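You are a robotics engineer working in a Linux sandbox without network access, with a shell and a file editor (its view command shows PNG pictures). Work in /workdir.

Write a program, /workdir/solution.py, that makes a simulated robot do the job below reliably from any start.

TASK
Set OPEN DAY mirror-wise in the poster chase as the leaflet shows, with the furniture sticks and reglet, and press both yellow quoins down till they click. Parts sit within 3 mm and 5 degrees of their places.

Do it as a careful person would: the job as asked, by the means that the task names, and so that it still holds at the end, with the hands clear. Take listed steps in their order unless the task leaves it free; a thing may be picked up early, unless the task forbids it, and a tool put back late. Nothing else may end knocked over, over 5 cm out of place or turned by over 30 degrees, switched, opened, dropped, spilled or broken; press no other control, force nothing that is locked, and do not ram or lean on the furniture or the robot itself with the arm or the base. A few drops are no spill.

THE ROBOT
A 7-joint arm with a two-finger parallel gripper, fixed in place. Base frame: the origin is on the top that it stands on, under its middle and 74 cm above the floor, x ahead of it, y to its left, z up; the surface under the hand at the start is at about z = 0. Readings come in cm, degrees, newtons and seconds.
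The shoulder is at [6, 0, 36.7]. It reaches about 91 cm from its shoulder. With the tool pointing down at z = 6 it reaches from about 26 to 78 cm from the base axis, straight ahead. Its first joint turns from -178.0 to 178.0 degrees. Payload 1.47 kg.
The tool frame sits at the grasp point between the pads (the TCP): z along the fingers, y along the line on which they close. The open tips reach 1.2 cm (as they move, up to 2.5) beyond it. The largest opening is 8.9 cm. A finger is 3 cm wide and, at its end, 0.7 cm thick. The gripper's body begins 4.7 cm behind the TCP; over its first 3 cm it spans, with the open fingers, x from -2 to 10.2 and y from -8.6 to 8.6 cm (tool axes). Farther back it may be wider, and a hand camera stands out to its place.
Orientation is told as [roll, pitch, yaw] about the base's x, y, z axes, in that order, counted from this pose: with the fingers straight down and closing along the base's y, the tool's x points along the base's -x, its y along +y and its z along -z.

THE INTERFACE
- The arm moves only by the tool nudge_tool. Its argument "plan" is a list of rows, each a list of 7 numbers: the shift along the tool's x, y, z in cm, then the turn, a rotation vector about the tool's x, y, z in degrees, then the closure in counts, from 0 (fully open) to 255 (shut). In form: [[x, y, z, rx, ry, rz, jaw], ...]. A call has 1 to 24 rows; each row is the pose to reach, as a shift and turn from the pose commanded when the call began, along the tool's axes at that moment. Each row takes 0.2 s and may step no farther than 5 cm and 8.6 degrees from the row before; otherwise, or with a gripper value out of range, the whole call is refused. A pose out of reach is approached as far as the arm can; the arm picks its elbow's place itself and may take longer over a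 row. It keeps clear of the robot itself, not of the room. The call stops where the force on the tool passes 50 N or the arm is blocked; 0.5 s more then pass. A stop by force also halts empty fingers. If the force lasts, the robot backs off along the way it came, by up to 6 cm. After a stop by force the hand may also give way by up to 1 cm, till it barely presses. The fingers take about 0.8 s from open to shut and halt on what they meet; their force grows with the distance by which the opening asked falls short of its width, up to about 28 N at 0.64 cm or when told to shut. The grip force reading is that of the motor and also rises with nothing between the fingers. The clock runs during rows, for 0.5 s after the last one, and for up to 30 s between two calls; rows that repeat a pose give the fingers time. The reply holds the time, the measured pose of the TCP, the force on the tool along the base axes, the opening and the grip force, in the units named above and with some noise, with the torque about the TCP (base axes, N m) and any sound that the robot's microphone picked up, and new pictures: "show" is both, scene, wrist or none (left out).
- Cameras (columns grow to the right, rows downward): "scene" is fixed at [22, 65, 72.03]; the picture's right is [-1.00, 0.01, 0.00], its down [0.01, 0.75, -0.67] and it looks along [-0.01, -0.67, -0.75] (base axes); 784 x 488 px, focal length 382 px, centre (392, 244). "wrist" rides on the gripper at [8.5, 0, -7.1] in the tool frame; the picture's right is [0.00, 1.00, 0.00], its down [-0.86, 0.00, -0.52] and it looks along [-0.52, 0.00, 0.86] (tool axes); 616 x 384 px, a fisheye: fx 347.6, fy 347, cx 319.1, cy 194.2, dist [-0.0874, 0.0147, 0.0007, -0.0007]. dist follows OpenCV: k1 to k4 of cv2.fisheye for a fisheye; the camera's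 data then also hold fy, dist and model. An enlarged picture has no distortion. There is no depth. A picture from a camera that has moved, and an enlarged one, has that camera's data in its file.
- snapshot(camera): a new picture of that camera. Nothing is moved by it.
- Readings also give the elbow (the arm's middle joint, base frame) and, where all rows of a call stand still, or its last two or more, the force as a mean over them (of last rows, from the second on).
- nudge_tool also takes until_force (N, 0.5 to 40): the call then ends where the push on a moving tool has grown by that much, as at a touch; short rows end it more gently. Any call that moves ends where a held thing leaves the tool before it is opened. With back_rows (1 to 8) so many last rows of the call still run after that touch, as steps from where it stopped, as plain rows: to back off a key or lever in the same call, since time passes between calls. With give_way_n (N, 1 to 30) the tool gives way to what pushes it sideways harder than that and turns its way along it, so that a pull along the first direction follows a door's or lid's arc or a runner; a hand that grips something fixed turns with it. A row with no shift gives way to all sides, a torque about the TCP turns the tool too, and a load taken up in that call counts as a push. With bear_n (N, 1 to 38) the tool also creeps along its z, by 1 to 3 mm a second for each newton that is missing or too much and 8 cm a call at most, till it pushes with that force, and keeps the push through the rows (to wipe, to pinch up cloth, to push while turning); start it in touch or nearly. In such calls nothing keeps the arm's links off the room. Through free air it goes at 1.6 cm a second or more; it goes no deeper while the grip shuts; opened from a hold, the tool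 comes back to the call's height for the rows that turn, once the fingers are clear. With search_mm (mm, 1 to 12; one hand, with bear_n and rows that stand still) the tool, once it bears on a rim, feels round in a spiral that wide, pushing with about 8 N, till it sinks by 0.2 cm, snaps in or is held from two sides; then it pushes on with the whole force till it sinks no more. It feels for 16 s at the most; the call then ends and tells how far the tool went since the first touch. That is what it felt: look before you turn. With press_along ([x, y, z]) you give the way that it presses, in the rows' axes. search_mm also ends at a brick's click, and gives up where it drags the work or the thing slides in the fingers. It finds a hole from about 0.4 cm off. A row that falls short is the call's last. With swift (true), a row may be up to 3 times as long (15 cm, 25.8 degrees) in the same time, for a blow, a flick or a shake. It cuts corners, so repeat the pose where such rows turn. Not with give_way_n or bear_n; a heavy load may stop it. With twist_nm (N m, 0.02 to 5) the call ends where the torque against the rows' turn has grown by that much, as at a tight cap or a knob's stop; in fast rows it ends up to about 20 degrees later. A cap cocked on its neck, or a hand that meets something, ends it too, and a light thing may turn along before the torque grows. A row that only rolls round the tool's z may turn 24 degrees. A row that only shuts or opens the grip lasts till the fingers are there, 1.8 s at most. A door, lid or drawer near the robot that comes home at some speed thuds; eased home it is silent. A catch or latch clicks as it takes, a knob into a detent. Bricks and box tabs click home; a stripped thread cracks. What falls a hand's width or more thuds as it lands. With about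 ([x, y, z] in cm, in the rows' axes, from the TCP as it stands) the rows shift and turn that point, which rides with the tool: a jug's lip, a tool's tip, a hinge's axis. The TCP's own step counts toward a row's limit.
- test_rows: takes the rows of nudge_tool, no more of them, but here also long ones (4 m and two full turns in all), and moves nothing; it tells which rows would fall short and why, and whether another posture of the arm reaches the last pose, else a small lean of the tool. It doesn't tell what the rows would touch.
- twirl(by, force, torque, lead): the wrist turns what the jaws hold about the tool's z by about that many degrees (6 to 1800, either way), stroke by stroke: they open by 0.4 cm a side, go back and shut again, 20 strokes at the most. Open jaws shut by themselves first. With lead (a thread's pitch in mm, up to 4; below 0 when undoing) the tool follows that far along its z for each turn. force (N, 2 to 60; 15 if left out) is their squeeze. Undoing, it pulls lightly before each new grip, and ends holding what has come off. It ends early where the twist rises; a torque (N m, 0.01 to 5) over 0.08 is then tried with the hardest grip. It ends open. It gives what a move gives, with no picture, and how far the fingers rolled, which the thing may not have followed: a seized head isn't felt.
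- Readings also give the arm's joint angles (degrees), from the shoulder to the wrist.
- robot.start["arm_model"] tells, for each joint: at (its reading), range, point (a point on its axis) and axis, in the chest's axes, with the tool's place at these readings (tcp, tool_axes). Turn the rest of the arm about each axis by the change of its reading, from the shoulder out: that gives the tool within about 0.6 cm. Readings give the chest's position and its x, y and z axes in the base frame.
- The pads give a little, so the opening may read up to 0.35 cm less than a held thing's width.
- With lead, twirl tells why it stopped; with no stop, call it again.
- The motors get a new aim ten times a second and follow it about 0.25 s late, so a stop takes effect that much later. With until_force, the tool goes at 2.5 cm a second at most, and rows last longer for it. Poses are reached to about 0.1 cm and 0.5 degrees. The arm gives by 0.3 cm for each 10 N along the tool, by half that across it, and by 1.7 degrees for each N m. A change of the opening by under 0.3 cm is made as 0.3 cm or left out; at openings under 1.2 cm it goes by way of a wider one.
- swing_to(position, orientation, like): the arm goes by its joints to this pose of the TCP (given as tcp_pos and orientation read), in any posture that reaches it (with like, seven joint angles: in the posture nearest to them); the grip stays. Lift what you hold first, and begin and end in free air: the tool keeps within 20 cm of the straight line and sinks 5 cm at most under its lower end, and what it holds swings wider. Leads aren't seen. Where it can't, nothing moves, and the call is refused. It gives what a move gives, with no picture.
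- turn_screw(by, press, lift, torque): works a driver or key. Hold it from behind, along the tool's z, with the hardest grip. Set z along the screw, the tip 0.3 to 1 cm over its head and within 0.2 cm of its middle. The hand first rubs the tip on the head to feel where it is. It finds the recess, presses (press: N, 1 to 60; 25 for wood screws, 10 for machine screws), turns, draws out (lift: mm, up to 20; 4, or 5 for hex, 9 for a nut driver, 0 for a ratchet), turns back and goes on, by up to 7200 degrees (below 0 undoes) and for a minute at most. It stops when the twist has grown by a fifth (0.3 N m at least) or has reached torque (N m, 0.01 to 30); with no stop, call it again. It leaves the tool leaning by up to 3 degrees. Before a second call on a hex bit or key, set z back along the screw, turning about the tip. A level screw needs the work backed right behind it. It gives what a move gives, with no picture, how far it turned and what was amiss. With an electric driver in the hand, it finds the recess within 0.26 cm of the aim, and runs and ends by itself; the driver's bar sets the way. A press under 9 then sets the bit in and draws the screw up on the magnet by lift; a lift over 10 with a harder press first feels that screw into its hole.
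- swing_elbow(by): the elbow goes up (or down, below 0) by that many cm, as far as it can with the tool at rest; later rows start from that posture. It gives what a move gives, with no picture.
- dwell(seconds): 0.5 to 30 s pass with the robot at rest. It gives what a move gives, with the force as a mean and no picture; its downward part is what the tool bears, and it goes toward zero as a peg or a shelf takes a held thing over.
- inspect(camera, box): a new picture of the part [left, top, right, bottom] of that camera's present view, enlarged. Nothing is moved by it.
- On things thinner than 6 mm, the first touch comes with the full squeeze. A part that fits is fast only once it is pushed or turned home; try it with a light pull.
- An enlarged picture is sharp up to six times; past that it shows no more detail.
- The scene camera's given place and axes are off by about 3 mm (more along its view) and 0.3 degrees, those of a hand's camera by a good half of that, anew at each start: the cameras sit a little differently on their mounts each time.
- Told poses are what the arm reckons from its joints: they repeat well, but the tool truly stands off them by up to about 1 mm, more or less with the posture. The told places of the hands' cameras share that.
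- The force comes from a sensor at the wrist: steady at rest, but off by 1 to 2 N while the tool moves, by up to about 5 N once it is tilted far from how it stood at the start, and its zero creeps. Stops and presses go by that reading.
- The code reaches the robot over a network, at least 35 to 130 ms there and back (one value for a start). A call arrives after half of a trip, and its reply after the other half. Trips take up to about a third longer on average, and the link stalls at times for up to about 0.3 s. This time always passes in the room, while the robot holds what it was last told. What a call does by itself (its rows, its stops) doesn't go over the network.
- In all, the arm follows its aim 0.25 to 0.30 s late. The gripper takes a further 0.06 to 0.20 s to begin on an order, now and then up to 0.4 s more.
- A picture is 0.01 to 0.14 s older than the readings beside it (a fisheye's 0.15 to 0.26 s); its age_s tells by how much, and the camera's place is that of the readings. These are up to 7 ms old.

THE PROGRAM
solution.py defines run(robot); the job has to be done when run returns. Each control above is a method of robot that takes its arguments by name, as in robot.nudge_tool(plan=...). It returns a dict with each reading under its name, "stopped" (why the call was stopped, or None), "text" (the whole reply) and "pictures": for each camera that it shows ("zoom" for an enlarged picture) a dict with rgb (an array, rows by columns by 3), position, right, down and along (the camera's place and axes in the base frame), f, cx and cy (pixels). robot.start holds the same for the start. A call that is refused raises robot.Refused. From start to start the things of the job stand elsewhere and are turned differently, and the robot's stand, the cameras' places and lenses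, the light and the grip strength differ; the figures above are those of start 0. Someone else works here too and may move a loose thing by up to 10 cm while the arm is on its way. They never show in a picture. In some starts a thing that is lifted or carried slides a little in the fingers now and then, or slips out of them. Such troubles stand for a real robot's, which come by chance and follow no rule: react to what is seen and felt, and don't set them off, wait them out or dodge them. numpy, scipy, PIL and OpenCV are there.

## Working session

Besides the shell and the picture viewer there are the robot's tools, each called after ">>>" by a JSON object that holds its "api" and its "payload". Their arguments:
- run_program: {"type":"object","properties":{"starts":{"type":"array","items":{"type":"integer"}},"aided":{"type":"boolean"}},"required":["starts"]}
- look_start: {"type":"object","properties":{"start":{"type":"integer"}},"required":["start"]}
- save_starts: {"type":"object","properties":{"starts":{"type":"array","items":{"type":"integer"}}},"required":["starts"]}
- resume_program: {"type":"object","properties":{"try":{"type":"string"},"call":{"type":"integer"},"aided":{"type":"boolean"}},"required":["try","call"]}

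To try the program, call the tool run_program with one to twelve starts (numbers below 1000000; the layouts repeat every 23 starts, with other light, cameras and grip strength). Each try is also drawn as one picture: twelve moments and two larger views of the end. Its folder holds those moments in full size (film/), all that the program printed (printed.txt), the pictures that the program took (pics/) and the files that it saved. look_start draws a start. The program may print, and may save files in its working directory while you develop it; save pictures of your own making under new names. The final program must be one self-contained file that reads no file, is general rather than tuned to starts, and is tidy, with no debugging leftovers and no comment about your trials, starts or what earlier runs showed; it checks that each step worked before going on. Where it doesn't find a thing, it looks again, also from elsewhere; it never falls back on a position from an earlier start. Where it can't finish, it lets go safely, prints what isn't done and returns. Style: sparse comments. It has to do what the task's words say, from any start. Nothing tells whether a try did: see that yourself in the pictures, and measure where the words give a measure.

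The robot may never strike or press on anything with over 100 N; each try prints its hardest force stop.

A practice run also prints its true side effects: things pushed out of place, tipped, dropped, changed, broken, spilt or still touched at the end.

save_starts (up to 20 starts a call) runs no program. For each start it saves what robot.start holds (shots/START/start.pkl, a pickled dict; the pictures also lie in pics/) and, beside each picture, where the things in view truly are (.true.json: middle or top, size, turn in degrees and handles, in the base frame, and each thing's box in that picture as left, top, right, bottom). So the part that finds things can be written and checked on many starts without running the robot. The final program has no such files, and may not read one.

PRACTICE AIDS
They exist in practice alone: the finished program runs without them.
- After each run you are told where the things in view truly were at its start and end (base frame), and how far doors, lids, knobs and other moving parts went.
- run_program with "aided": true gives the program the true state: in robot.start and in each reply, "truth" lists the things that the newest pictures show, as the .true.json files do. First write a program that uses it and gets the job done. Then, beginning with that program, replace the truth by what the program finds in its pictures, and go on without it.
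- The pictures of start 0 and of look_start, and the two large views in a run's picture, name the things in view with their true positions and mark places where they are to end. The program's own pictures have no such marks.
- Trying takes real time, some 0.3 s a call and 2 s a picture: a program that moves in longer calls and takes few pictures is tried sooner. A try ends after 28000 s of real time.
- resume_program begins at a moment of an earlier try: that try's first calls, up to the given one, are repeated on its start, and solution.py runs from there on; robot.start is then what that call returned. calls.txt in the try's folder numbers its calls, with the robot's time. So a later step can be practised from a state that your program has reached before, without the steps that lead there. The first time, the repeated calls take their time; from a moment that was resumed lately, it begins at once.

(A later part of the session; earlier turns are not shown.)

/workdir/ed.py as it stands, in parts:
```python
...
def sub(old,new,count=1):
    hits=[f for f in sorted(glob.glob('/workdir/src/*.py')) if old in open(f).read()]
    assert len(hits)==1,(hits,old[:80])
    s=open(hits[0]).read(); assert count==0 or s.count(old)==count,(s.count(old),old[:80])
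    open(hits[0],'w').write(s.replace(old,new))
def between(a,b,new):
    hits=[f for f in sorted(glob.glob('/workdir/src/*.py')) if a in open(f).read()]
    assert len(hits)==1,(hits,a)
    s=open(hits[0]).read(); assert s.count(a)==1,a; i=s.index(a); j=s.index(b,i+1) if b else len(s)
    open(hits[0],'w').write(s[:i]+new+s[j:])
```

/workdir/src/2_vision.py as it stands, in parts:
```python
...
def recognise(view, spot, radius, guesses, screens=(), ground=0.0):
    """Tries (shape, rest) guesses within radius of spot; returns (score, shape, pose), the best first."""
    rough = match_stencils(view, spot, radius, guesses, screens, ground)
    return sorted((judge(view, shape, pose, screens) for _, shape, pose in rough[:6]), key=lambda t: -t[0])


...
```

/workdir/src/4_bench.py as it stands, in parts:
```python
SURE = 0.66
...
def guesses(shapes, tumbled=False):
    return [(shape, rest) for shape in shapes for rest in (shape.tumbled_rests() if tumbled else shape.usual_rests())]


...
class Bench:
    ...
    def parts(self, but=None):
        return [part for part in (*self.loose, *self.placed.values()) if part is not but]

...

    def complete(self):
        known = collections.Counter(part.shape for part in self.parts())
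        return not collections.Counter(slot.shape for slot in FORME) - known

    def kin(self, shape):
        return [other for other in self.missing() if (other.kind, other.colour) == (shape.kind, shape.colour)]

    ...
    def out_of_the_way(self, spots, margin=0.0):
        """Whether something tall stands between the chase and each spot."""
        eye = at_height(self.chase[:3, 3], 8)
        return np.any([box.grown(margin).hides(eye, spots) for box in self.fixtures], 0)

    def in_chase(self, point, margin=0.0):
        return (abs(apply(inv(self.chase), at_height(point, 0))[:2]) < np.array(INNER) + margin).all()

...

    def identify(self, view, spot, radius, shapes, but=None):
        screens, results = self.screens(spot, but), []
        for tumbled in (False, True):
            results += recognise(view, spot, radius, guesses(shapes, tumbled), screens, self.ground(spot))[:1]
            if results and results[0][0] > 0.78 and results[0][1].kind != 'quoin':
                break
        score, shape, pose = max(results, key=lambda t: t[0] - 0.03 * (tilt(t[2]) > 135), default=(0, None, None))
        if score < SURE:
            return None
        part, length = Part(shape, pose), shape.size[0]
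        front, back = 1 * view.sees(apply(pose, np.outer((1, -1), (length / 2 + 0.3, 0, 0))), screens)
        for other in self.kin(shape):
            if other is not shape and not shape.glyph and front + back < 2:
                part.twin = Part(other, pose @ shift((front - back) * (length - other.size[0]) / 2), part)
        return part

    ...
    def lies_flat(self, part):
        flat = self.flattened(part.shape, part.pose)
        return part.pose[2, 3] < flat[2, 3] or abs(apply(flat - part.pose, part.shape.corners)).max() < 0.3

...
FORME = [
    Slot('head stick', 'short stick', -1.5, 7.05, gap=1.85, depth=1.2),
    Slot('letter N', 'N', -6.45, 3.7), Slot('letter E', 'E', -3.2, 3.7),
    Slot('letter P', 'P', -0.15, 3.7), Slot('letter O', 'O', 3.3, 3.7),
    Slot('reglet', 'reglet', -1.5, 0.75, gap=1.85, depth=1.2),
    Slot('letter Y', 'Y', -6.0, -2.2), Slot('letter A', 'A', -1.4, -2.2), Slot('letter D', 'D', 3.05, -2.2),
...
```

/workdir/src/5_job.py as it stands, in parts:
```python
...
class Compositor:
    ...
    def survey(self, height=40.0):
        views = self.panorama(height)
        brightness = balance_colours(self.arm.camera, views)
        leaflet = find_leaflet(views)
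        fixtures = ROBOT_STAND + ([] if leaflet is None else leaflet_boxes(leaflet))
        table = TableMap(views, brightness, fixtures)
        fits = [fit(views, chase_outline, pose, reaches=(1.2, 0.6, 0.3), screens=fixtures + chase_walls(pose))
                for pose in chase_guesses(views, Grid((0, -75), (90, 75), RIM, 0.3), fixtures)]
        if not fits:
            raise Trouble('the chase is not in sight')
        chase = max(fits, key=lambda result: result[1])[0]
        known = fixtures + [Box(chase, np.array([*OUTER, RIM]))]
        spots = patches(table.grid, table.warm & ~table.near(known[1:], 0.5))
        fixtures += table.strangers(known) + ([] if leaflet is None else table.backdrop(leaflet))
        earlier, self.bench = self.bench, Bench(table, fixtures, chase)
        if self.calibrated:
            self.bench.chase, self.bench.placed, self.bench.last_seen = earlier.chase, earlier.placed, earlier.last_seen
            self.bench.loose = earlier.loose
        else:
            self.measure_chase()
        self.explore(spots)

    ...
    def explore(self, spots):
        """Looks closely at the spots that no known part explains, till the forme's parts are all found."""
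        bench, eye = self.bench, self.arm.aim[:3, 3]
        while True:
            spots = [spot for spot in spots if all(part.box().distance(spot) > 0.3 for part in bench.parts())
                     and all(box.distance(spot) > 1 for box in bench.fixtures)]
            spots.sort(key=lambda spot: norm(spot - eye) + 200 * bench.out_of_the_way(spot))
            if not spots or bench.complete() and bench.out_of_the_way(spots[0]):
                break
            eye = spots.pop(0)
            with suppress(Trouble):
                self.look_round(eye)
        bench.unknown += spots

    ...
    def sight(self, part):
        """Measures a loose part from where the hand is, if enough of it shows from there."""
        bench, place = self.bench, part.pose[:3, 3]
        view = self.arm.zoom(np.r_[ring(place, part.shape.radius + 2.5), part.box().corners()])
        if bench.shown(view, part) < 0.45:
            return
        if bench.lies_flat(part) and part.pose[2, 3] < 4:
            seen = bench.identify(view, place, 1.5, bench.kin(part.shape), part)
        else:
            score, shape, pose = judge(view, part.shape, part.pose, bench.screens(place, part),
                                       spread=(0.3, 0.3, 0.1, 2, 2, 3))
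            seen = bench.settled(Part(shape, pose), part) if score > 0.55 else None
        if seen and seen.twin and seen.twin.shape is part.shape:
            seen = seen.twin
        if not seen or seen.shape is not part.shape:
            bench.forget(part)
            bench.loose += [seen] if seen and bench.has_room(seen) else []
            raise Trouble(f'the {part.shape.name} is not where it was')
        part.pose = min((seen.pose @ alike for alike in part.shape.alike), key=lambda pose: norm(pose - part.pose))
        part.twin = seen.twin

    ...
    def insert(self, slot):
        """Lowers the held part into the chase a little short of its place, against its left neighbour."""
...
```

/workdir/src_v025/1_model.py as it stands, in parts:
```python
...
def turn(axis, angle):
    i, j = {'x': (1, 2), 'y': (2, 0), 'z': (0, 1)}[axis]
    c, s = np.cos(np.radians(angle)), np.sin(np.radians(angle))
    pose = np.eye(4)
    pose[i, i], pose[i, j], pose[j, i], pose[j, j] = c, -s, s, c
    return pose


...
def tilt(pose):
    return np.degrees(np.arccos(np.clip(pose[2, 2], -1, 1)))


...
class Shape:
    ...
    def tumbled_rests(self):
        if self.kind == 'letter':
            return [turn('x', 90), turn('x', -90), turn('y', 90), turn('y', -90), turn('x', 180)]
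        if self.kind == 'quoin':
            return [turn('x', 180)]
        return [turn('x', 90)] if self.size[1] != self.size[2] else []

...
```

```bash
cd /workdir && cp -r src src_v025b && cat ed.py dev.py inj.py build.sh off.py lg.sh lq.sh && ls runs | tail -20
```

```text
import glob
def sub(old,new,count=1):
    hits=[f for f in sorted(glob.glob('/workdir/src/*.py')) if old in open(f).read()]
    assert len(hits)==1,(hits,old[:80])
    s=open(hits[0]).read(); assert count==0 or s.count(old)==count,(s.count(old),old[:80])
    open(hits[0],'w').write(s.replace(old,new))
def between(a,b,new):
    hits=[f for f in sorted(glob.glob('/workdir/src/*.py')) if a in open(f).read()]
    assert len(hits)==1,(hits,a)
    s=open(hits[0]).read(); assert s.count(a)==1,a; i=s.index(a); j=s.index(b,i+1) if b else len(s)
    open(hits[0],'w').write(s[:i]+new+s[j:])


# ---------------- dev hooks
import pickle, time, traceback, functools
np.set_printoptions(suppress=True, precision=2, linewidth=200)
_LOG = open('log.txt', 'w'); _T0 = time.time(); _S = {'clock': 0, 'n': 0, 'depth': 0, 'views': [], 'troubles': 0}
_MAXT = 6
def log(*a): print('%6.0f/%4.0f #%d' % (_S['clock'], time.time() - _T0, _S['n']), '  ' * _S['depth'], *a, file=_LOG, flush=True)
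def _d(x):
    if isinstance(x, np.ndarray) and x.shape == (4, 4):
        if x[2, 2] < -0.2:
            hd = heading_of(x); r = inv(pointing(hd))[:3, :3] @ x[:3, :3]
            return f'H({x[0,3]:.2f},{x[1,3]:.2f},{x[2,3]:.2f} h{hd:.1f} l{np.degrees(np.arctan2(r[0,2],r[0,0])):.1f} r{np.degrees(np.arcsin(x[2,1])):.1f})'
        return f'P({x[0,3]:.2f},{x[1,3]:.2f},{x[2,3]:.2f} y{bearing(x[:,0]):.1f} t{tilt(x):.1f})'
    if isinstance(x, Part): return x.shape.name + _d(x.pose)
    if isinstance(x, Shape): return x.name
    if isinstance(x, Slot): return x.title
    if isinstance(x, Transfer): return f'T[{_d(x.pick)} o{x.opening:.1f} -> {_d(x.target)} c{x.cost:.1f}]'
    if isinstance(x, View): return 'view%s' % getattr(x, 'no', '')
    if isinstance(x, (float, np.floating)): return '%.2f' % x
    if isinstance(x, (list, tuple)): return '[' + ' '.join(map(_d, x[:3])) + (' ..%d' % len(x) if len(x) > 3 else '') + ']'
    if isinstance(x, dict): return _d(list(x.items()))
    if isinstance(x, Box) or callable(x): return '.'
    return str(x)[:90]
def _wrap(cls, name, pre=True, args=slice(None)):
    f = getattr(cls, name) if cls else globals()[name]
    @functools.wraps(f)
    def g(*a, **k):
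        head = name + ' ' + ' '.join(map(_d, (a[1:] if cls else a)[args]))
        if pre: log(head)
        _S['depth'] += 1
        try: r = f(*a, **k)
        except Trouble as e:
            if not hasattr(e, 'seen'):
                e.seen = 1; log('!! TROUBLE', e)
            if name in ('advance', 'recover', 'review'):
                _S['troubles'] += 1; _dump(a[0], 'trouble%d.pkl' % _S['n'])
                if _S['troubles'] > _MAXT: raise SystemError('too many troubles')
            raise
        finally: _S['depth'] -= 1
        if name in ('advance', 'recover', 'review'):
            _dump(a[0], 'state%d.pkl' % _S['n']); _S['troubles'] *= len(a[0].bench.placed) <= _S.get('most', 0); _S['most'] = max(_S.get('most', 0), len(a[0].bench.placed))
        if r is not None or not pre: log(name if pre else head, '=>', _d(r))
        return r
    if cls: setattr(cls, name, g)
    else: globals()[name] = g
def _dump(c, fn):
    b = c.bench
    if b: pickle.dump(dict(chase=b.chase, fixtures=[(x.pose, x.half) for x in b.fixtures], loose=[(p.shape.name, p.pose) for p in b.loose], placed=[(p.shape.name, p.pose) for p in b.placed.values()], slots=[FORME.index(q) for q in b.placed], unknown=b.unknown, top=(b.table.top.pose, b.table.top.half), aim=c.arm.aim, joints=c.arm.reply['joint angles'], opening=c.arm.opening, mount=c.arm.camera.mount, gains=c.arm.camera.gains, jaw=c.arm.jaw, level=c.arm.camera.level, ndone=len(b.placed), links=c.arm.links.__dict__, lens=(dict(c.arm.lens.picture, rgb=c.arm.lens.picture['rgb'][..., :0]), c.arm.lens.hand)), open(fn, 'wb'))
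for _n in [n for n in vars(Compositor) if not n.startswith('_') and n not in ('held_box', 'search', 'over_chase', 'vantages', 'open_slots', 'handiest', 'work', 'travel', 'find', 'swing', 'hemmed_in', 'next_step', 'seat')]: _wrap(Compositor, _n)
_wrap(Bench, 'observe'); _wrap(Bench, 'locate'); _wrap(Bench, 'measure', False); _wrap(None, 'recognise', False, slice(0, 2)); _wrap(None, 'calibrate', False, slice(0, 0))
_fit = fit
def fit(views, edges_from, pose, *a, **k):
    r = _fit(views, edges_from, pose, *a, **k)
    if edges_from is chase_outline: log('fit', untwist(inv(pose) @ r[0]), '%.2f' % r[1])
    return r
_judge = judge; _J = []
def judge(view, shape, pose, *a, **k):
    r = _judge(view, shape, pose, *a, **k)
    if 'axes' in k:
        _J.append((r[0], r[2], pose))
        if len(_J) == 7:
            b = max(_J[1:], key=lambda t: t[0]); log('inhand', _d(view), *['%.2f %s' % (t[0], untwist(inv(_J[0][2]) @ t[1])) for t in (_J[0], b)]); _J.clear()
    return r
_vi = View.__init__
def _vinit(s, picture, camera, hand, opening):
    _vi(s, picture, camera, hand, opening); s.no = len(_S['views'])
    d = dict(picture); d['rgb'] = cv2.imencode('.jpg', d['rgb'], [1, 97, cv2.IMWRITE_JPEG_SAMPLING_FACTOR, cv2.IMWRITE_JPEG_SAMPLING_FACTOR_444])[1]
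    _S['views'].append(dict(d, hand=hand, opening=opening, mount=camera.mount, gains=camera.gains, level=camera.level))
View.__init__ = _vinit
_KEYS = {'text', 'elbow', 'wrist_force', 'clock', 'gripper_width', 'grip_force', 'joint angles', 'chest axes', 'arm_model', 'orientation', 'chest position', 'stopped', 'ft_torque', 'mean force', 'tcp_pos', 'pictures'}
class _Spy:
    def __init__(s, r): s.r = r; s.start = r.start; s.Refused = r.Refused
    def __getattr__(s, n):
        def f(**k):
            _S['n'] += 1
            try: r = getattr(s.r, n)(**k)
            except s.Refused as e: log('REFUSED', n, e); raise
            _S['clock'] = r.get('clock', _S['clock'])
            if n == 'test_rows':
                if r.get('would fall short'): log('test_rows', r['text'][:300].replace('\n', ' '))
            elif 'tcp_pos' in r:
                a, b, c = r['orientation']
                extra = {q: v for q, v in r.items() if q not in _KEYS and not q.startswith('stopped') and not q.startswith('joints allow')}
                log('.', n[:5], len(k.get('plan', ())), k.get('until_force', ''), _d(shift(*r['tcp_pos']) @ turn('z', c) @ turn('y', b) @ turn('x', a) @ turn('y', 180)), 'w', r['gripper_width'], 'F', r['wrist_force'], [int(j) for j in r['joint angles']], (r['stopped'] or '').replace('the force on the tool changed by as much as was asked; the commanded pose now lies on the row\'s line, as far along as the tool got', 'F')[:200], extra or '')
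            return r
        return f
_run = run; _ci = Compositor.__init__
def _cinit(s, robot): _ci(s, robot); _S['c'] = s
Compositor.__init__ = _cinit
def _top(d, grid):
    if 'top' in d: return Box(*d['top'])
    c, sz, a = cv2.minAreaRect(grid.points[d['inland'] > 0][:, :2].astype(np.float32)); return Box(shift(*c) @ turn('z', a), np.r_[sz, 0] / 2)
_RESUME = None
def _resume(robot):
    d = pickle.loads(_RESUME); c = Compositor.__new__(Compositor); _S['c'] = c
    a = Arm.__new__(Arm); a.robot = robot; a.clicked = False; a.camera = Camera(); a.camera.mount, a.camera.gains, a.camera.level = d['mount'], d['gains'], d['level']
    a.read(robot.dwell(seconds=0.5)); a.aim, a.jaw = d['aim'], d['jaw']
    a.links = Linkage.__new__(Linkage); a.links.__dict__ = d['links']; a.lens = View(dict(d['lens'][0], rgb=np.zeros(d['lens'][0]['rgb'].shape[:2] + (3,), np.uint8)), a.camera, d['lens'][1], WIDE)
    Arm.__new__ = lambda *x: a; Arm.__init__ = lambda *x: None; _ci(c, robot)
    t = TableMap.__new__(TableMap); t.grid = Grid((-30, -100), (110, 100), 1.0, 0.4); t.top = _top(d, t.grid)
    b = c.bench = Bench(t, [Box(*x) for x in d['fixtures']], d['chase'])
    b.loose = [Part(SHAPES[n], p) for n, p in d['loose']]; b.placed = {FORME[i]: Part(SHAPES[n], p) for i, (n, p) in zip(d.get('slots', range(13)), d['placed'])}; b.unknown = d['unknown']
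    c.calibrated = True
    try: _experiment(c) if '_experiment' in globals() else c.work()
    finally: c.finish()
def run(robot):
    try: (_resume if _RESUME else _run)(_Spy(robot))
    except SystemError as e: print(e)
    except BaseException: print(traceback.format_exc()[-700:])
    pickle.dump(_S['views'], open('views.pkl', 'wb')); _dump(_S['c'], 'bench.pkl')
    print('done %d/13, clock %.0f, real %.0f, calls %d' % (13 - len(_S['c'].open_slots()), _S['clock'], time.time() - _T0, _S['n']))
_MAXT = 10
_ins = Compositor.insert; _dropped = set(); _rng = []
def _insert(s, slot):
    if not _rng: _rng.append(np.random.default_rng(int(abs(s.bench.chase[:2, 3].round()) @ (100, 1)) + _SEED))
    r = _rng[0]
    if slot.title not in _dropped:
        _dropped.add(slot.title)
        p, u, v, a = r.random(), *r.uniform(-9, 9, 2), r.uniform(-35, 35)
        if p < _P:
            c = s.bench.chase
            hand = c @ shift(u, v, CARRY + slot.shape.size[2] / 2) @ turn('z', slot.yaw + a) @ s.grasp
            if s.arm.links.inverse(hand) is not None:
                s.travel(hand); log('FAKE DROP', slot.title, '%.1f %.1f %.0f' % (u, v, a)); print('FAKE DROP', slot.title, '%.1f %.1f %.0f #%d' % (u, v, a, _S['n']))
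                s.arm.grip(s.arm.opening + 0.8); s.arm.move(raised(hand, 3)); s.arm.grip(0)
                raise Trouble('left the tool')
    return _ins(s, slot)
Compositor.insert = _insert
_SEED, _P = 0, 0.33
#!/bin/bash
# build.sh [dev.py [state.pkl]]
cd /workdir; cat src/[0-9]_*.py $1 > solution.py
if [ -n "$2" ]; then python3 -c "
import base64,zlib,sys
print('import base64,zlib\n_RESUME = zlib.decompress(base64.b64decode(%r))' % base64.b64encode(zlib.compress(open('$2','rb').read())))" >> solution.py; fi
python3 -m py_compile solution.py && wc -l solution.py
# offline helpers: load(run) -> Compositor with saved bench, views
import pickle,time,json,glob,sys
exec(''.join(open(f).read() for f in sorted(glob.glob('/workdir/src/[0-9]_*.py'))))
sys.path.insert(0,'/workdir')
from meas import tile
np.set_printoptions(suppress=True,precision=2,linewidth=170)
def rundir(r): return sorted(glob.glob(f'/workdir/runs/{r}*'))[0]
def views(r):
    out=[]
    for d in pickle.load(open(rundir(r)+'/views.pkl','rb')):
        d['rgb']=cv2.imdecode(d['rgb'],1); cam=Camera(); cam.mount,cam.gains,cam.level=d['mount'],d['gains'],d.get('level',0)
        out.append(View(d,cam,d['hand'],d['opening']))
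    return out
def _top(d, grid):
    if 'top' in d: return Box(*d['top'])
    c, sz, a = cv2.minAreaRect(grid.points[d['inland'] > 0][:, :2].astype(np.float32)); return Box(shift(*c) @ turn('z', a), np.r_[sz, 0] / 2)
def load(r,fn='bench.pkl'):
    class R:
        start=pickle.load(open('/workdir/shots/0/start.pkl','rb')); Refused=KeyError
        def test_rows(plan): return {}
    c=Compositor(R); d=pickle.load(open(rundir(r)+'/'+fn,'rb'))
    t=TableMap.__new__(TableMap); t.grid=Grid((-30,-100),(110,100),1.0,0.4); t.top=_top(d,t.grid)
    b=c.bench=Bench(t,[Box(*x) for x in d['fixtures']],d['chase'])
    b.loose=[Part(SHAPES[n],p) for n,p in d['loose']]; b.placed={FORME[i]:Part(SHAPES[n],p) for i,(n,p) in zip(d.get('slots',range(13)),d['placed'])}; b.unknown=d['unknown']
    c.arm.aim=c.arm.pose=d['aim']; c.arm.joints=np.array(d['joints']); c.arm.links.__dict__=d['links']; c.arm.opening=d['opening']
    return c
def draw(v,sh,pose,im=None,col=(0,255,0)):
    im=v.picture['rgb'].copy() if im is None else im
    for _,pts,_,_ in (outline(sh,apply(inv(pose),v.eye)) if sh else chase_outline(apply(inv(pose),v.eye))):
        for q in v.project(apply(pose,pts)): cv2.circle(im,tuple(((q-.5)*16).astype(int)),16,col,-1,shift=4)
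    return im
if __name__=='__main__':
    V=views(sys.argv[1]); sc=float(sys.argv[2])
    tile([cv2.resize(V[int(i)].picture['rgb'],None,fx=sc,fy=sc,interpolation=cv2.INTER_AREA) for i in sys.argv[3:]],'/workdir/my/a.png',min(len(sys.argv)-3,int(3/sc)))
#!/bin/bash
# lg.sh RUN from to [width]
awk -F'#' -v a=$2 -v b=$3 '{split($2,x," "); if (x[1]>=a && x[1]<=b) print}' $(ls -d /workdir/runs/$1* | head -1)/log.txt | sed -E 's/^ *[0-9]+\/ *[0-9]+ //; s/  +/ /g' | cut -c1-${4:-190}
#!/bin/bash
# lq.sh RUN from to [width]: terse log
/workdir/lg.sh $1 $2 $3 400 | grep -v "=> T\[\|look_at\|reach_for\|observe\|view_chase\|=> view\| measure \|transfer\|free_hand\|check_grasp" | sed -E 's/\[-?[0-9]+, -?[0-9]+, [-0-9, ]+\]//; s/ r-?0\.[0-9]\)/)/; s/ t0\.0\)/)/g; s/ l-?0\.[0-9]\)/)/; s/ F \[-?[01]\.[0-9], -?[01]\.[0-9], -?[01]\.[0-9]\]//' | cut -c1-${4:-150}
023_start32
023_start33
023_start38
023_start39
023_start40
023_start42
023_start43
023_start49
024_start0
024_start11
024_start12
024_start14
024_start22
024_start8
025_start11
025_start13
025_start18
025_start5
025_start7
025_start8
```

```bash
cd /workdir && grep -n "recognise" runs/025_start18/log.txt | grep "stick" | sed -E 's/ +/ /g' | cut -c1-230 | head -30; grep -n TROUBLE runs/025_start18/log.txt | cut -c1-140 | head -20
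```

```text
70: 69/ 84 #42 recognise view17 [24.68 -3.34 1. ] => [[0.98 long stick P(24.74,-3.34,0.80 y10.3 t0.0)] [0.85 short stick P(25.78,-3.14,0.80 y10.2 t0.0)] [0.34 E P(24.12,-2.79,1.15 y100.2 t0.0)] ..6]
71: 69/ 86 #42 recognise view17 [20.78 2.08 1. ] => [[0.91 short stick P(20.67,2.09,0.80 y173.3 t0.0)] [0.77 long stick P(21.73,1.96,0.80 y173.4 t0.0)] [0.40 E P(16.50,3.22,1.15 y83.0 t0.0)] ..6]
72: 69/ 89 #42 recognise view17 [21.23 12.43 1. ] => [[0.83 short stick P(25.37,14.49,0.80 y15.9 t0.0)] [0.52 E P(21.11,13.99,1.15 y106.3 t0.0)] [0.44 P P(19.92,14.13,1.15 y54.2 t0.0)] ..6]
88: 87/ 111 #47 recognise view19 [20.67 2.09 0.8 ] => [[0.85 short stick P(20.67,2.01,0.80 y173.5 t0.0)] [0.71 long stick P(21.64,1.92,0.80 y173.6 t0.0)]]
91: 88/ 114 #49 recognise view20 [20.67 2.01 0.8 ] => [[0.85 long stick P(19.66,2.20,0.80 y173.3 t0.0)] [0.84 short stick P(20.69,2.02,0.80 y173.6 t0.0)]]
109: 97/ 122 #56 recognise view22 [25.37 14.49 0.8 ] => [[0.87 short stick P(25.30,14.44,0.80 y16.4 t0.0)] [0.72 long stick P(24.28,14.17,0.80 y16.2 t0.0)]]
112: 98/ 124 #58 recognise view23 [25.3 14.44 0.8 ] => [[0.88 short stick P(25.30,14.50,0.80 y16.3 t0.0)] [0.75 long stick P(24.30,14.19,0.80 y16.4 t0.0)]]
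135: 119/ 144 #73 recognise view26 [44.64 16.05 1.2 ] => [[0.90 short stick P(44.61,16.00,1.20 y9.2 t0.0)]]
149: 135/ 155 #82 recognise view27 [44.31 17.88 1.2 ] => [[0.97 short stick P(44.35,17.85,1.20 y9.2 t0.0)]]
549: 456/ 431 #309 recognise view71 [44.35 17.9 1.2 ] => [[0.55 short stick P(44.23,18.09,1.20 y8.9 t0.0)]]
774: 626/ 571 #432 recognise view94 [44.34 17.83 1.2 ] => [[0.55 short stick P(44.25,18.01,1.20 y9.0 t0.0)]]
963: 735/ 693 #527 recognise view136 [44.3 17.83 1.2 ] => [[0.54 short stick P(44.21,18.01,1.20 y9.1 t0.0)]]
1028: 771/ 729 #545 recognise view142 [44.37 17.87 1.2 ] => [[0.54 short stick P(44.26,18.05,1.20 y9.0 t0.0)]]
1093: 806/ 764 #563 recognise view148 [44.32 17.86 1.2 ] => [[0.55 short stick P(44.22,18.04,1.20 y9.0 t0.0)]]
1282: 931/ 889 #657 recognise view190 [44.35 17.86 1.2 ] => [[0.53 short stick P(44.23,18.05,1.20 y9.1 t0.0)]]
1384: 974/ 930 #693 recognise view204 [44.3 17.9 1.2] => [[0.55 short stick P(44.22,18.09,1.20 y8.7 t0.0)]]
1449: 1006/ 961 #711 recognise view210 [44.32 17.86 1.2 ] => [[0.55 short stick P(44.24,18.03,1.20 y9.0 t0.0)]]
1514: 1041/ 994 #729 recognise view216 [44.32 17.87 1.2 ] => [[0.56 short stick P(44.23,18.06,1.20 y8.9 t0.0)]]
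1618: 1088/1042 #766 recognise view230 [44.38 17.81 1.2 ] => [[0.54 short stick P(44.26,18.01,1.20 y8.8 t0.0)]]
92:    88/ 114 #49            !! TROUBLE the short stick is not where it was
516:   433/ 401 #297      !! TROUBLE left the tool
871:   688/ 642 #488    !! TROUBLE no loose short stick is to be seen
939:   727/ 685 #519        !! TROUBLE the fingers did not get hold of the short stick
996:   740/ 702 #531          !! TROUBLE there is no room to take the short stick
1004:   760/ 720 #537        !! TROUBLE the fingertips did not find the short stick
1061:   776/ 739 #549          !! TROUBLE there is no room to take the short stick
1069:   797/ 755 #555        !! TROUBLE the fingertips did not find the short stick
1190:   872/ 841 #619    !! TROUBLE no loose short stick is to be seen
1250:   907/ 871 #643          !! TROUBLE there is no room to take the short stick
1258:   924/ 882 #649        !! TROUBLE the fingertips did not find the short stick
1360:   966/ 924 #685        !! TROUBLE the fingers did not get hold of the short stick
1417:   979/ 940 #697          !! TROUBLE there is no room to take the short stick
1425:   999/ 954 #703        !! TROUBLE the fingertips did not find the short stick
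1482:  1012/ 970 #715          !! TROUBLE there is no room to take the short stick
1490:  1032/ 985 #721        !! TROUBLE the fingertips did not find the short stick
1592:  1078/1034 #757        !! TROUBLE the fingers did not get hold of the short stick
```

```bash
cd /workdir && cat > e3.py <<'EOF'
import sys; sys.path.insert(0,'/workdir')
from ed import *
sub('''    def complete(self):
        known = collections.Counter(part.shape for part in self.parts())
        return not collections.Counter(slot.shape for slot in FORME) - known
''','''    def lacking(self, but=None):
        """The forme's shapes that are not accounted for."""
        known = collections.Counter(part.shape for part in self.parts(but))
        return collections.Counter(slot.shape for slot in FORME) - known
''')
sub("if not spots or bench.complete() and bench.out_of_the_way(spots[0]):","if not spots or bench.out_of_the_way(spots[0]) and not bench.lacking():")
between('''    def identify(self, view, spot, radius, shapes, but=None):''','''        if score < SURE:
            return None
        part, length''','''    def identify(self, view, spot, radius, shapes, known=None):
        """The part near a spot, or None. A plain part that is known to lie there has to be clearly outdone."""
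        def merit(result):
            score, shape, pose = result
            return score - 0.03 * (tilt(pose) > 135) + 0.08 * bool(known and known.shape is shape and not shape.glyph)

        screens, ground = self.screens(spot, known), self.ground(spot)
        results = recognise(view, spot, radius, guesses(shapes), screens, ground)
        if not results or results[0][0] < 0.78 or results[0][1].kind == 'quoin':
            dropped = [shape for shape in shapes if shape in self.lacking(known)]
            results += recognise(view, spot, radius, guesses(dropped, tumbled=True), screens, ground)
        score, shape, pose = max(results, key=merit, default=(0, None, None))
''')
sub('''        if bench.lies_flat(part) and part.pose[2, 3] < 4:
            seen = bench.identify(view, place, 1.5, bench.kin(part.shape), part)
''','''        if bench.lies_flat(part) and part.pose[2, 3] < 4:
            hidden_glyph = part.shape.glyph and tilt(part.pose) > 45
            seen = bench.identify(view, place, 1.5, [part.shape] if hidden_glyph else bench.kin(part.shape), part)
''')
sub("            return [turn('x', 180)]\n        return [turn('x', 90)] if","            return [turn('x', 180), turn('y', 90)]\n        return [turn('x', 90)] if")
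sub("            self.bench.loose = earlier.loose\n","            self.bench.loose = [part for part in earlier.loose if earlier.in_chase(part.pose[:3, 3], 2.0)]\n")
EOF
python3 e3.py && grep -n "complete" src/*.py; grep -n "TROUBLE\|FAKE" runs/025_start13/log.txt | cut -c1-140 | head -20; grep -n "TROUBLE\|FAKE" runs/025_start5/log.txt | cut -c1-140 | tail -14
```

```text
200:   178/ 202 #105      FAKE DROP letter N -7.0 -5.4 8
204:   181/ 204 #108      !! TROUBLE left the tool
249:   207/ 239 #123            !! TROUBLE the N is not where it was
285:   221/ 252 #134            !! TROUBLE the B is not where it was
321:   237/ 266 #145            !! TROUBLE the N is not where it was
361:   257/ 286 #158            !! TROUBLE the P is not where it was
397:   274/ 303 #169            !! TROUBLE the B is not where it was
566:   420/ 449 #265    !! TROUBLE no loose N is to be seen
694:   537/ 572 #343    !! TROUBLE no loose N is to be seen
823:   654/ 705 #422    !! TROUBLE no loose N is to be seen
951:   773/ 840 #500    !! TROUBLE no loose N is to be seen
1079:   888/ 956 #578    !! TROUBLE no loose N is to be seen
1034:   761/ 699 #530      FAKE DROP long quoin -7.4 -5.3 16
1038:   764/ 701 #533      !! TROUBLE left the tool
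1267:   942/ 862 #646      FAKE DROP short quoin 1.1 -2.9 -16
1271:   946/ 864 #649      !! TROUBLE left the tool
1338:   994/ 908 #683            !! TROUBLE the short quoin is not where it was
1421:  1042/ 955 #717        !! TROUBLE the fingers did not get hold of the short quoin
1551:  1138/1060 #793    !! TROUBLE no loose short quoin is to be seen
1615:  1165/1089 #817            !! TROUBLE the short quoin is not where it was
1743:  1253/1183 #891    !! TROUBLE no loose short quoin is to be seen
1866:  1341/1279 #962    !! TROUBLE no loose short quoin is to be seen
1989:  1430/1380 #1033    !! TROUBLE no loose short quoin is to be seen
2062:  1473/1418 #1065        !! TROUBLE the fingers did not get hold of the short quoin
2132:  1507/1449 #1093            !! TROUBLE the short quoin is not where it was
2260:  1597/1537 #1167    !! TROUBLE no loose short quoin is to be seen
```

```bash
cd /workdir && cat dev.py inj.py | sed 's/^_SEED, _P = 0/_SEED, _P = 1/' > devinj.py && tail -1 devinj.py && ./build.sh devinj.py && awk 'length>120' src/*.py
```

```text
_SEED, _P = 1, 0.33
2245 solution.py
```

>>> {"api": "run_program", "payload": {"starts": [5,7,13,18]}}

```text
start 5: the program ran to its end; ended at 999 s after 692 calls; force stops 0; side effects: none; picture: runs/026_start5/film.png
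truly, at the start (base frame, cm): poster chase middle [49.9, 5.5, 1.0], turned 0.0 degrees; letter o block middle [36.5, 24.2, 1.2], turned 142.0 degrees; letter p block middle [24.0, -2.3, 1.2], turned -94.0 degrees; letter e block middle [60.1, -10.3, 1.2], turned -96.0 degrees; letter n block middle [67.0, -1.4, 1.2], turned -69.0 degrees; letter d block middle [20.7, 21.9, 1.2], turned 149.0 degrees; letter a block middle [32.8, -5.1, 1.2], turned 42.0 degrees; letter y block middle [44.6, 27.0, 1.2], turned 30.0 degrees; short furniture stick middle [83.5, -10.7, 0.8], turned 164.0 degrees; short furniture stick middle [56.1, 21.4, 0.8], turned -156.0 degrees; thin reglet middle [68.9, 24.6, 0.8], turned 59.0 degrees; long furniture stick middle [71.0, 13.0, 0.8], turned 12.0 degrees; long quoin middle [69.5, -8.2, 0.6], turned -148.0 degrees; short quoin middle [83.5, 2.2, 0.6], turned -69.0 degrees; letter b block middle [32.0, 14.1, 1.2], turned 4.0 degrees; letter v block middle [15.6, -3.5, 1.2], turned 2.0 degrees
truly, at the end (base frame, cm): poster chase middle [49.9, 5.5, 1.0], turned 0.0 degrees; letter o block middle [53.2, 9.2, 1.6], turned -180.0 degrees; letter p block middle [49.7, 9.2, 1.6], turned 0.0 degrees; letter e block middle [46.7, 9.2, 1.6], turned 0.0 degrees; letter n block middle [43.4, 9.2, 1.6], turned 0.0 degrees; letter d block middle [53.0, 3.3, 1.6], turned 0.0 degrees; letter a block middle [48.5, 3.3, 1.6], turned 0.0 degrees; letter y block middle [43.9, 3.2, 1.6], turned 0.0 degrees; short furniture stick middle [48.4, -0.1, 1.2], turned 0.0 degrees; short furniture stick middle [48.3, 12.5, 1.2], turned -180.0 degrees; thin reglet middle [48.4, 6.2, 1.2], turned 0.0 degrees; long furniture stick middle [55.9, 5.5, 1.2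], turned 90.0 degrees; long quoin middle [48.4, -1.7, 1.5], turned 0.0 degrees; short quoin middle [57.5, 5.5, 1.5], turned -180.0 degrees; letter b block middle [32.0, 14.1, 1.2], turned 4.0 degrees; leaflet middle [51.6, 43.4, 13.3], turned -1.0 degrees
FAKE DROP letter D 3.6 2.6 -26 #317
left the tool; looking again
FAKE DROP foot stick 8.3 -7.2 29 #389
left the tool; looking again
FAKE DROP long quoin -7.4 -5.3 16 #524
left the tool; looking again
FAKE DROP short quoin 1.1 -2.9 -16 #636
left the tool; looking again
OPEN DAY is set and locked
done 13/13, clock 998, real 923, calls 692

start 7: the program ran to its end; ended at 1131 s after 756 calls; force stops 0; side effects: none; picture: runs/026_start7/film.png
truly, at the start (base frame, cm): poster chase middle [40.5, 14.5, 1.0], turned 179.0 degrees; letter o block middle [74.0, 8.2, 1.2], turned 143.0 degrees; letter p block middle [84.5, 22.7, 1.2], turned 172.0 degrees; letter e block middle [65.5, 20.5, 1.2], turned -28.0 degrees; letter n block middle [53.8, -2.0, 1.2], turned 80.0 degrees; letter d block middle [84.1, 4.9, 1.2], turned -141.0 degrees; letter a block middle [45.4, 29.4, 1.2], turned -99.0 degrees; letter y block middle [57.2, 21.6, 1.2], turned 170.0 degrees; short furniture stick middle [19.9, 16.0, 0.8], turned -127.0 degrees; short furniture stick middle [25.8, -5.1, 0.8], turned -65.0 degrees; thin reglet middle [42.1, -3.2, 0.8], turned -149.0 degrees; long furniture stick middle [19.4, -0.9, 0.8], turned 88.0 degrees; long quoin middle [10.7, 25.3, 0.6], turned -74.0 degrees; short quoin middle [26.5, 30.9, 0.6], turned -42.0 degrees; leaflet middle [41.0, -23.4, 13.3], turned 180.0 degrees; letter b block middle [58.0, 5.9, 1.2], turned -176.0 degrees
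truly, at the end (base frame, cm): poster chase middle [40.5, 14.5, 1.0], turned 179.0 degrees; letter o block middle [37.1, 10.9, 1.6], turned 179.0 degrees; letter p block middle [40.6, 10.8, 1.6], turned 179.0 degrees; letter e block middle [43.6, 10.7, 1.6], turned 179.0 degrees; letter n block middle [46.9, 10.7, 1.6], turned -1.0 degrees; letter d block middle [37.5, 16.8, 1.6], turned 179.0 degrees; letter a block middle [41.9, 16.7, 1.6], turned 179.0 degrees; letter y block middle [46.6, 16.6, 1.6], turned 179.0 degrees; short furniture stick middle [42.2, 20.1, 1.2], turned 179.0 degrees; short furniture stick middle [41.8, 7.4, 1.2], turned 179.0 degrees; thin reglet middle [42.0, 13.7, 1.2], turned 179.0 degrees; long furniture stick middle [34.5, 14.6, 1.2], turned 89.0 degrees; long quoin middle [42.2, 21.7, 1.5], turned -1.0 degrees; short quoin middle [32.9, 14.7, 1.5], turned 179.0 degrees; letter b block middle [58.0, 5.9, 1.2], turned -176.0 degrees; leaflet middle [41.0, -23.4, 13.3], turned 180.0 degrees
truly, parts that move: proof press carriage slides from 0 (shut) to 600 (open) mm: 0 at the start, 0 to 0 on the way, 0 at the end; proof press roller turns from 0 (shut) to 360 (open) degrees: 0 at the start, 0 to 0 on the way, 0 at the end
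FAKE DROP letter N -5.2 -6.5 2 #104
left the tool; looking again
the O is not where it was; looking again
FAKE DROP reglet 6.3 -7.5 3 #289
left the tool; looking again
FAKE DROP letter A -1.5 -2.8 14 #372
left the tool; looking again
FAKE DROP foot stick 8.9 -2.7 -21 #506
left the tool; looking again
FAKE DROP short quoin -3.3 0.1 -21 #700
left the tool; looking again
OPEN DAY is set and locked
done 13/13, clock 1131, real 1020, calls 756

start 13: the program ran to its end; ended at 1085 s after 737 calls; force stops 0; side effects: none; picture: runs/026_start13/film.png
truly, at the start (base frame, cm): poster chase middle [34.2, -32.2, 1.0], turned 137.0 degrees; letter o block middle [55.5, -65.2, 1.2], turned 85.0 degrees; letter p block middle [49.6, -49.6, 1.2], turned -36.0 degrees; letter e block middle [36.6, -63.2, 1.2], turned 168.0 degrees; letter n block middle [44.8, -56.2, 1.2], turned 11.0 degrees; letter d block middle [54.9, -37.2, 1.2], turned 90.0 degrees; letter a block middle [31.8, -10.6, 1.2], turned 146.0 degrees; letter y block middle [27.8, -56.4, 1.2], turned 75.0 degrees; short furniture stick middle [19.5, -10.7, 0.8], turned 164.0 degrees; short furniture stick middle [2.4, -24.5, 0.8], turned 33.0 degrees; thin reglet middle [18.0, 2.5, 0.8], turned -35.0 degrees; long furniture stick middle [14.8, -42.6, 0.8], turned -46.0 degrees; long quoin middle [26.9, -18.8, 0.6], turned -134.0 degrees; short quoin middle [16.5, -21.9, 0.6], turned -106.0 degrees; leaflet middle [5.4, -59.8, 13.3], turned 134.0 degrees; relief ink tin middle [-29.0, -30.4, 2.8], turned 120.0 degrees
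truly, at the end (base frame, cm): poster chase middle [34.2, -32.3, 1.0], turned 137.0 degrees; letter o block middle [29.2, -32.7, 1.6], turned 137.0 degrees; letter p block middle [31.7, -35.1, 1.6], turned 137.0 degrees; letter e block middle [34.0, -37.1, 1.6], turned 137.0 degrees; letter n block middle [36.4, -39.4, 1.6], turned 137.0 degrees; letter d block middle [33.4, -28.5, 1.6], turned 137.0 degrees; letter a block middle [36.7, -31.6, 1.6], turned 137.0 degrees; letter y block middle [40.1, -34.7, 1.6], turned 137.0 degrees; short furniture stick middle [30.5, -38.4, 1.2], turned 137.0 degrees; short furniture stick middle [39.1, -29.2, 1.2], turned 137.0 degrees; thin reglet middle [34.8, -33.8, 1.2], turned 137.0 degrees; long furniture stick middle [29.8, -28.1, 1.2], turned -133.0 degrees; long quoin middle [40.2, -28.0, 1.5], turned -43.0 degrees; short quoin middle [28.6, -27.1, 1.5], turned -43.0 degrees; letter b block middle [38.1, -51.0, 1.2], turned 139.0 degrees; letter v block middle [62.2, -50.1, 1.2], turned 137.0 degrees
truly, parts that move: proof press carriage slides from 0 (shut) to 600 (open) mm: 0 at the start, 0 to 0 on the way, 0 at the end
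the short stick is not where it was; looking again
stopped in row 5: the held thing left the tool; the commanded pose is now the measured one; looking again
FAKE DROP letter N -7.0 -5.4 8 #133
left the tool; looking again
stopped in row 4: the held thing left the tool; the commanded pose is now the measured one; looking again
FAKE DROP reglet 8.0 -0.7 15 #370
left the tool; looking again
FAKE DROP letter Y 8.8 4.2 -23 #439
left the tool; looking again
OPEN DAY is set and locked
done 13/13, clock 1085, real 1002, calls 737

start 18: the program ran to its end; ended at 1042 s after 724 calls; force stops 0; side effects: none; picture: runs/026_start18/film.png
truly, at the start (base frame, cm): poster chase middle [46.9, 11.2, 1.0], turned 9.0 degrees; letter o block middle [64.3, -6.5, 1.2], turned 39.0 degrees; letter p block middle [69.4, 7.4, 1.2], turned 171.0 degrees; letter e block middle [88.1, -3.2, 1.2], turned 3.0 degrees; letter n block middle [47.0, -7.5, 1.2], turned -105.0 degrees; letter d block middle [72.1, 22.5, 1.2], turned -60.0 degrees; letter a block middle [63.3, 16.2, 1.2], turned -179.0 degrees; letter y block middle [75.8, 3.6, 1.2], turned 91.0 degrees; short furniture stick middle [25.3, 14.5, 0.8], turned 16.0 degrees; short furniture stick middle [20.7, 2.1, 0.8], turned 173.0 degrees; thin reglet middle [14.3, 23.3, 0.8], turned -4.0 degrees; long furniture stick middle [24.7, -3.3, 0.8], turned -170.0 degrees; long quoin middle [30.4, 25.4, 0.6], turned 150.0 degrees; short quoin middle [22.0, -9.0, 0.6], turned 69.0 degrees; leaflet middle [41.7, -24.6, 13.3], turned -177.0 degrees; letter b block middle [63.0, 0.9, 1.2], turned -176.0 degrees
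truly, at the end (base frame, cm): poster chase middle [46.9, 11.2, 1.0], turned 9.0 degrees; letter o block middle [49.6, 15.4, 1.6], turned 9.0 degrees; letter p block middle [46.2, 14.8, 1.6], turned 9.0 degrees; letter e block middle [43.2, 14.3, 1.6], turned 9.0 degrees; letter n block middle [40.0, 13.8, 1.6], turned -171.0 degrees; letter d block middle [50.3, 9.4, 1.6], turned 9.0 degrees; letter a block middle [45.9, 8.8, 1.6], turned 9.0 degrees; letter y block middle [41.3, 8.0, 1.6], turned 9.0 degrees; short furniture stick middle [46.3, 5.4, 1.2], turned 9.0 degrees; short furniture stick middle [44.3, 17.9, 1.2], turned -171.0 degrees; thin reglet middle [45.3, 11.7, 1.2], turned 9.0 degrees; long furniture stick middle [52.9, 12.1, 1.2], turned -81.0 degrees; long quoin middle [46.6, 3.8, 1.5], turned -171.0 degrees; short quoin middle [54.4, 12.4, 1.5], turned 9.0 degrees; letter b block middle [63.0, 0.9, 1.2], turned -176.0 degrees; leaflet middle [41.7, -24.6, 13.3], turned -177.0 degrees
truly, parts that move: proof press carriage slides from 0 (shut) to 600 (open) mm: 0 at the start, 0 to 0 on the way, 0 at the end; proof press roller turns from 0 (shut) to 360 (open) degrees: 0 at the start, 0 to 0 on the way, 0 at the end
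the O is not where it was; looking again
FAKE DROP letter Y -2.1 -3.7 19 #299
left the tool; looking again
FAKE DROP long quoin -7.5 -5.3 2 #537
left the tool; looking again
the held thing left the tool; the commanded pose is now the measured one; looking again
FAKE DROP short quoin -4.2 -3.8 -23 #668
left the tool; looking again
OPEN DAY is set and locked
done 13/13, clock 1042, real 972, calls 724
```

```bash
cd /workdir && cat chk.py | head -50; python3 chk.py 026 2>&1 | tail; cp -r src src_v026; ./build.sh dev.py
```

```text
# chk.py RUNPREFIX: summary of dev logs
import sys,glob,re
for d in sorted(glob.glob(f'/workdir/runs/{sys.argv[1]}*')):
    L=open(d+'/log.txt').read()
    ih=[float(x) for x in re.findall(r'inhand view\d+ (\S+)',L)]
    me=[float(x) for x in re.findall(r'=> \[\[(\S+) .*\n.* measure ',L)]
    F=[max(abs(float(v)) for v in m.split(',')) for m in re.findall(r' F \[([^\]]*)\]',L)]
    print(d.split('/')[-1],'inhand',sorted(ih)[:3],'measure',sorted(me)[:6],'refused',L.count('REFUSED'),'Fmax',max(F),re.findall(r'misplaced => (.*)',L))
026_start13 inhand [0.78, 0.78, 0.91] measure [0.2, 0.23, 0.23, 0.56, 0.72, 0.75] refused 0 Fmax 3.1 ['[]', '[]', '[]', '[]', '[]', '[]']
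026_start18 inhand [0.84, 0.88, 0.9] measure [0.14, 0.37, 0.4, 0.47, 0.49, 0.51] refused 1 Fmax 11.9 ['[]', '[]', '[]', '[]', '[]']
026_start5 inhand [0.66, 0.87, 0.92] measure [0.21, 0.22, 0.22, 0.24, 0.52, 0.55] refused 0 Fmax 5.1 ['[]', '[]', '[]', '[]', '[]', '[]']
026_start7 inhand [0.84, 0.86, 0.89] measure [0.58, 0.64, 0.66, 0.66, 0.68, 0.69] refused 1 Fmax 4.9 ['[]', '[]', '[]', '[]', '[]', '[]', '[]']
2227 solution.py
```

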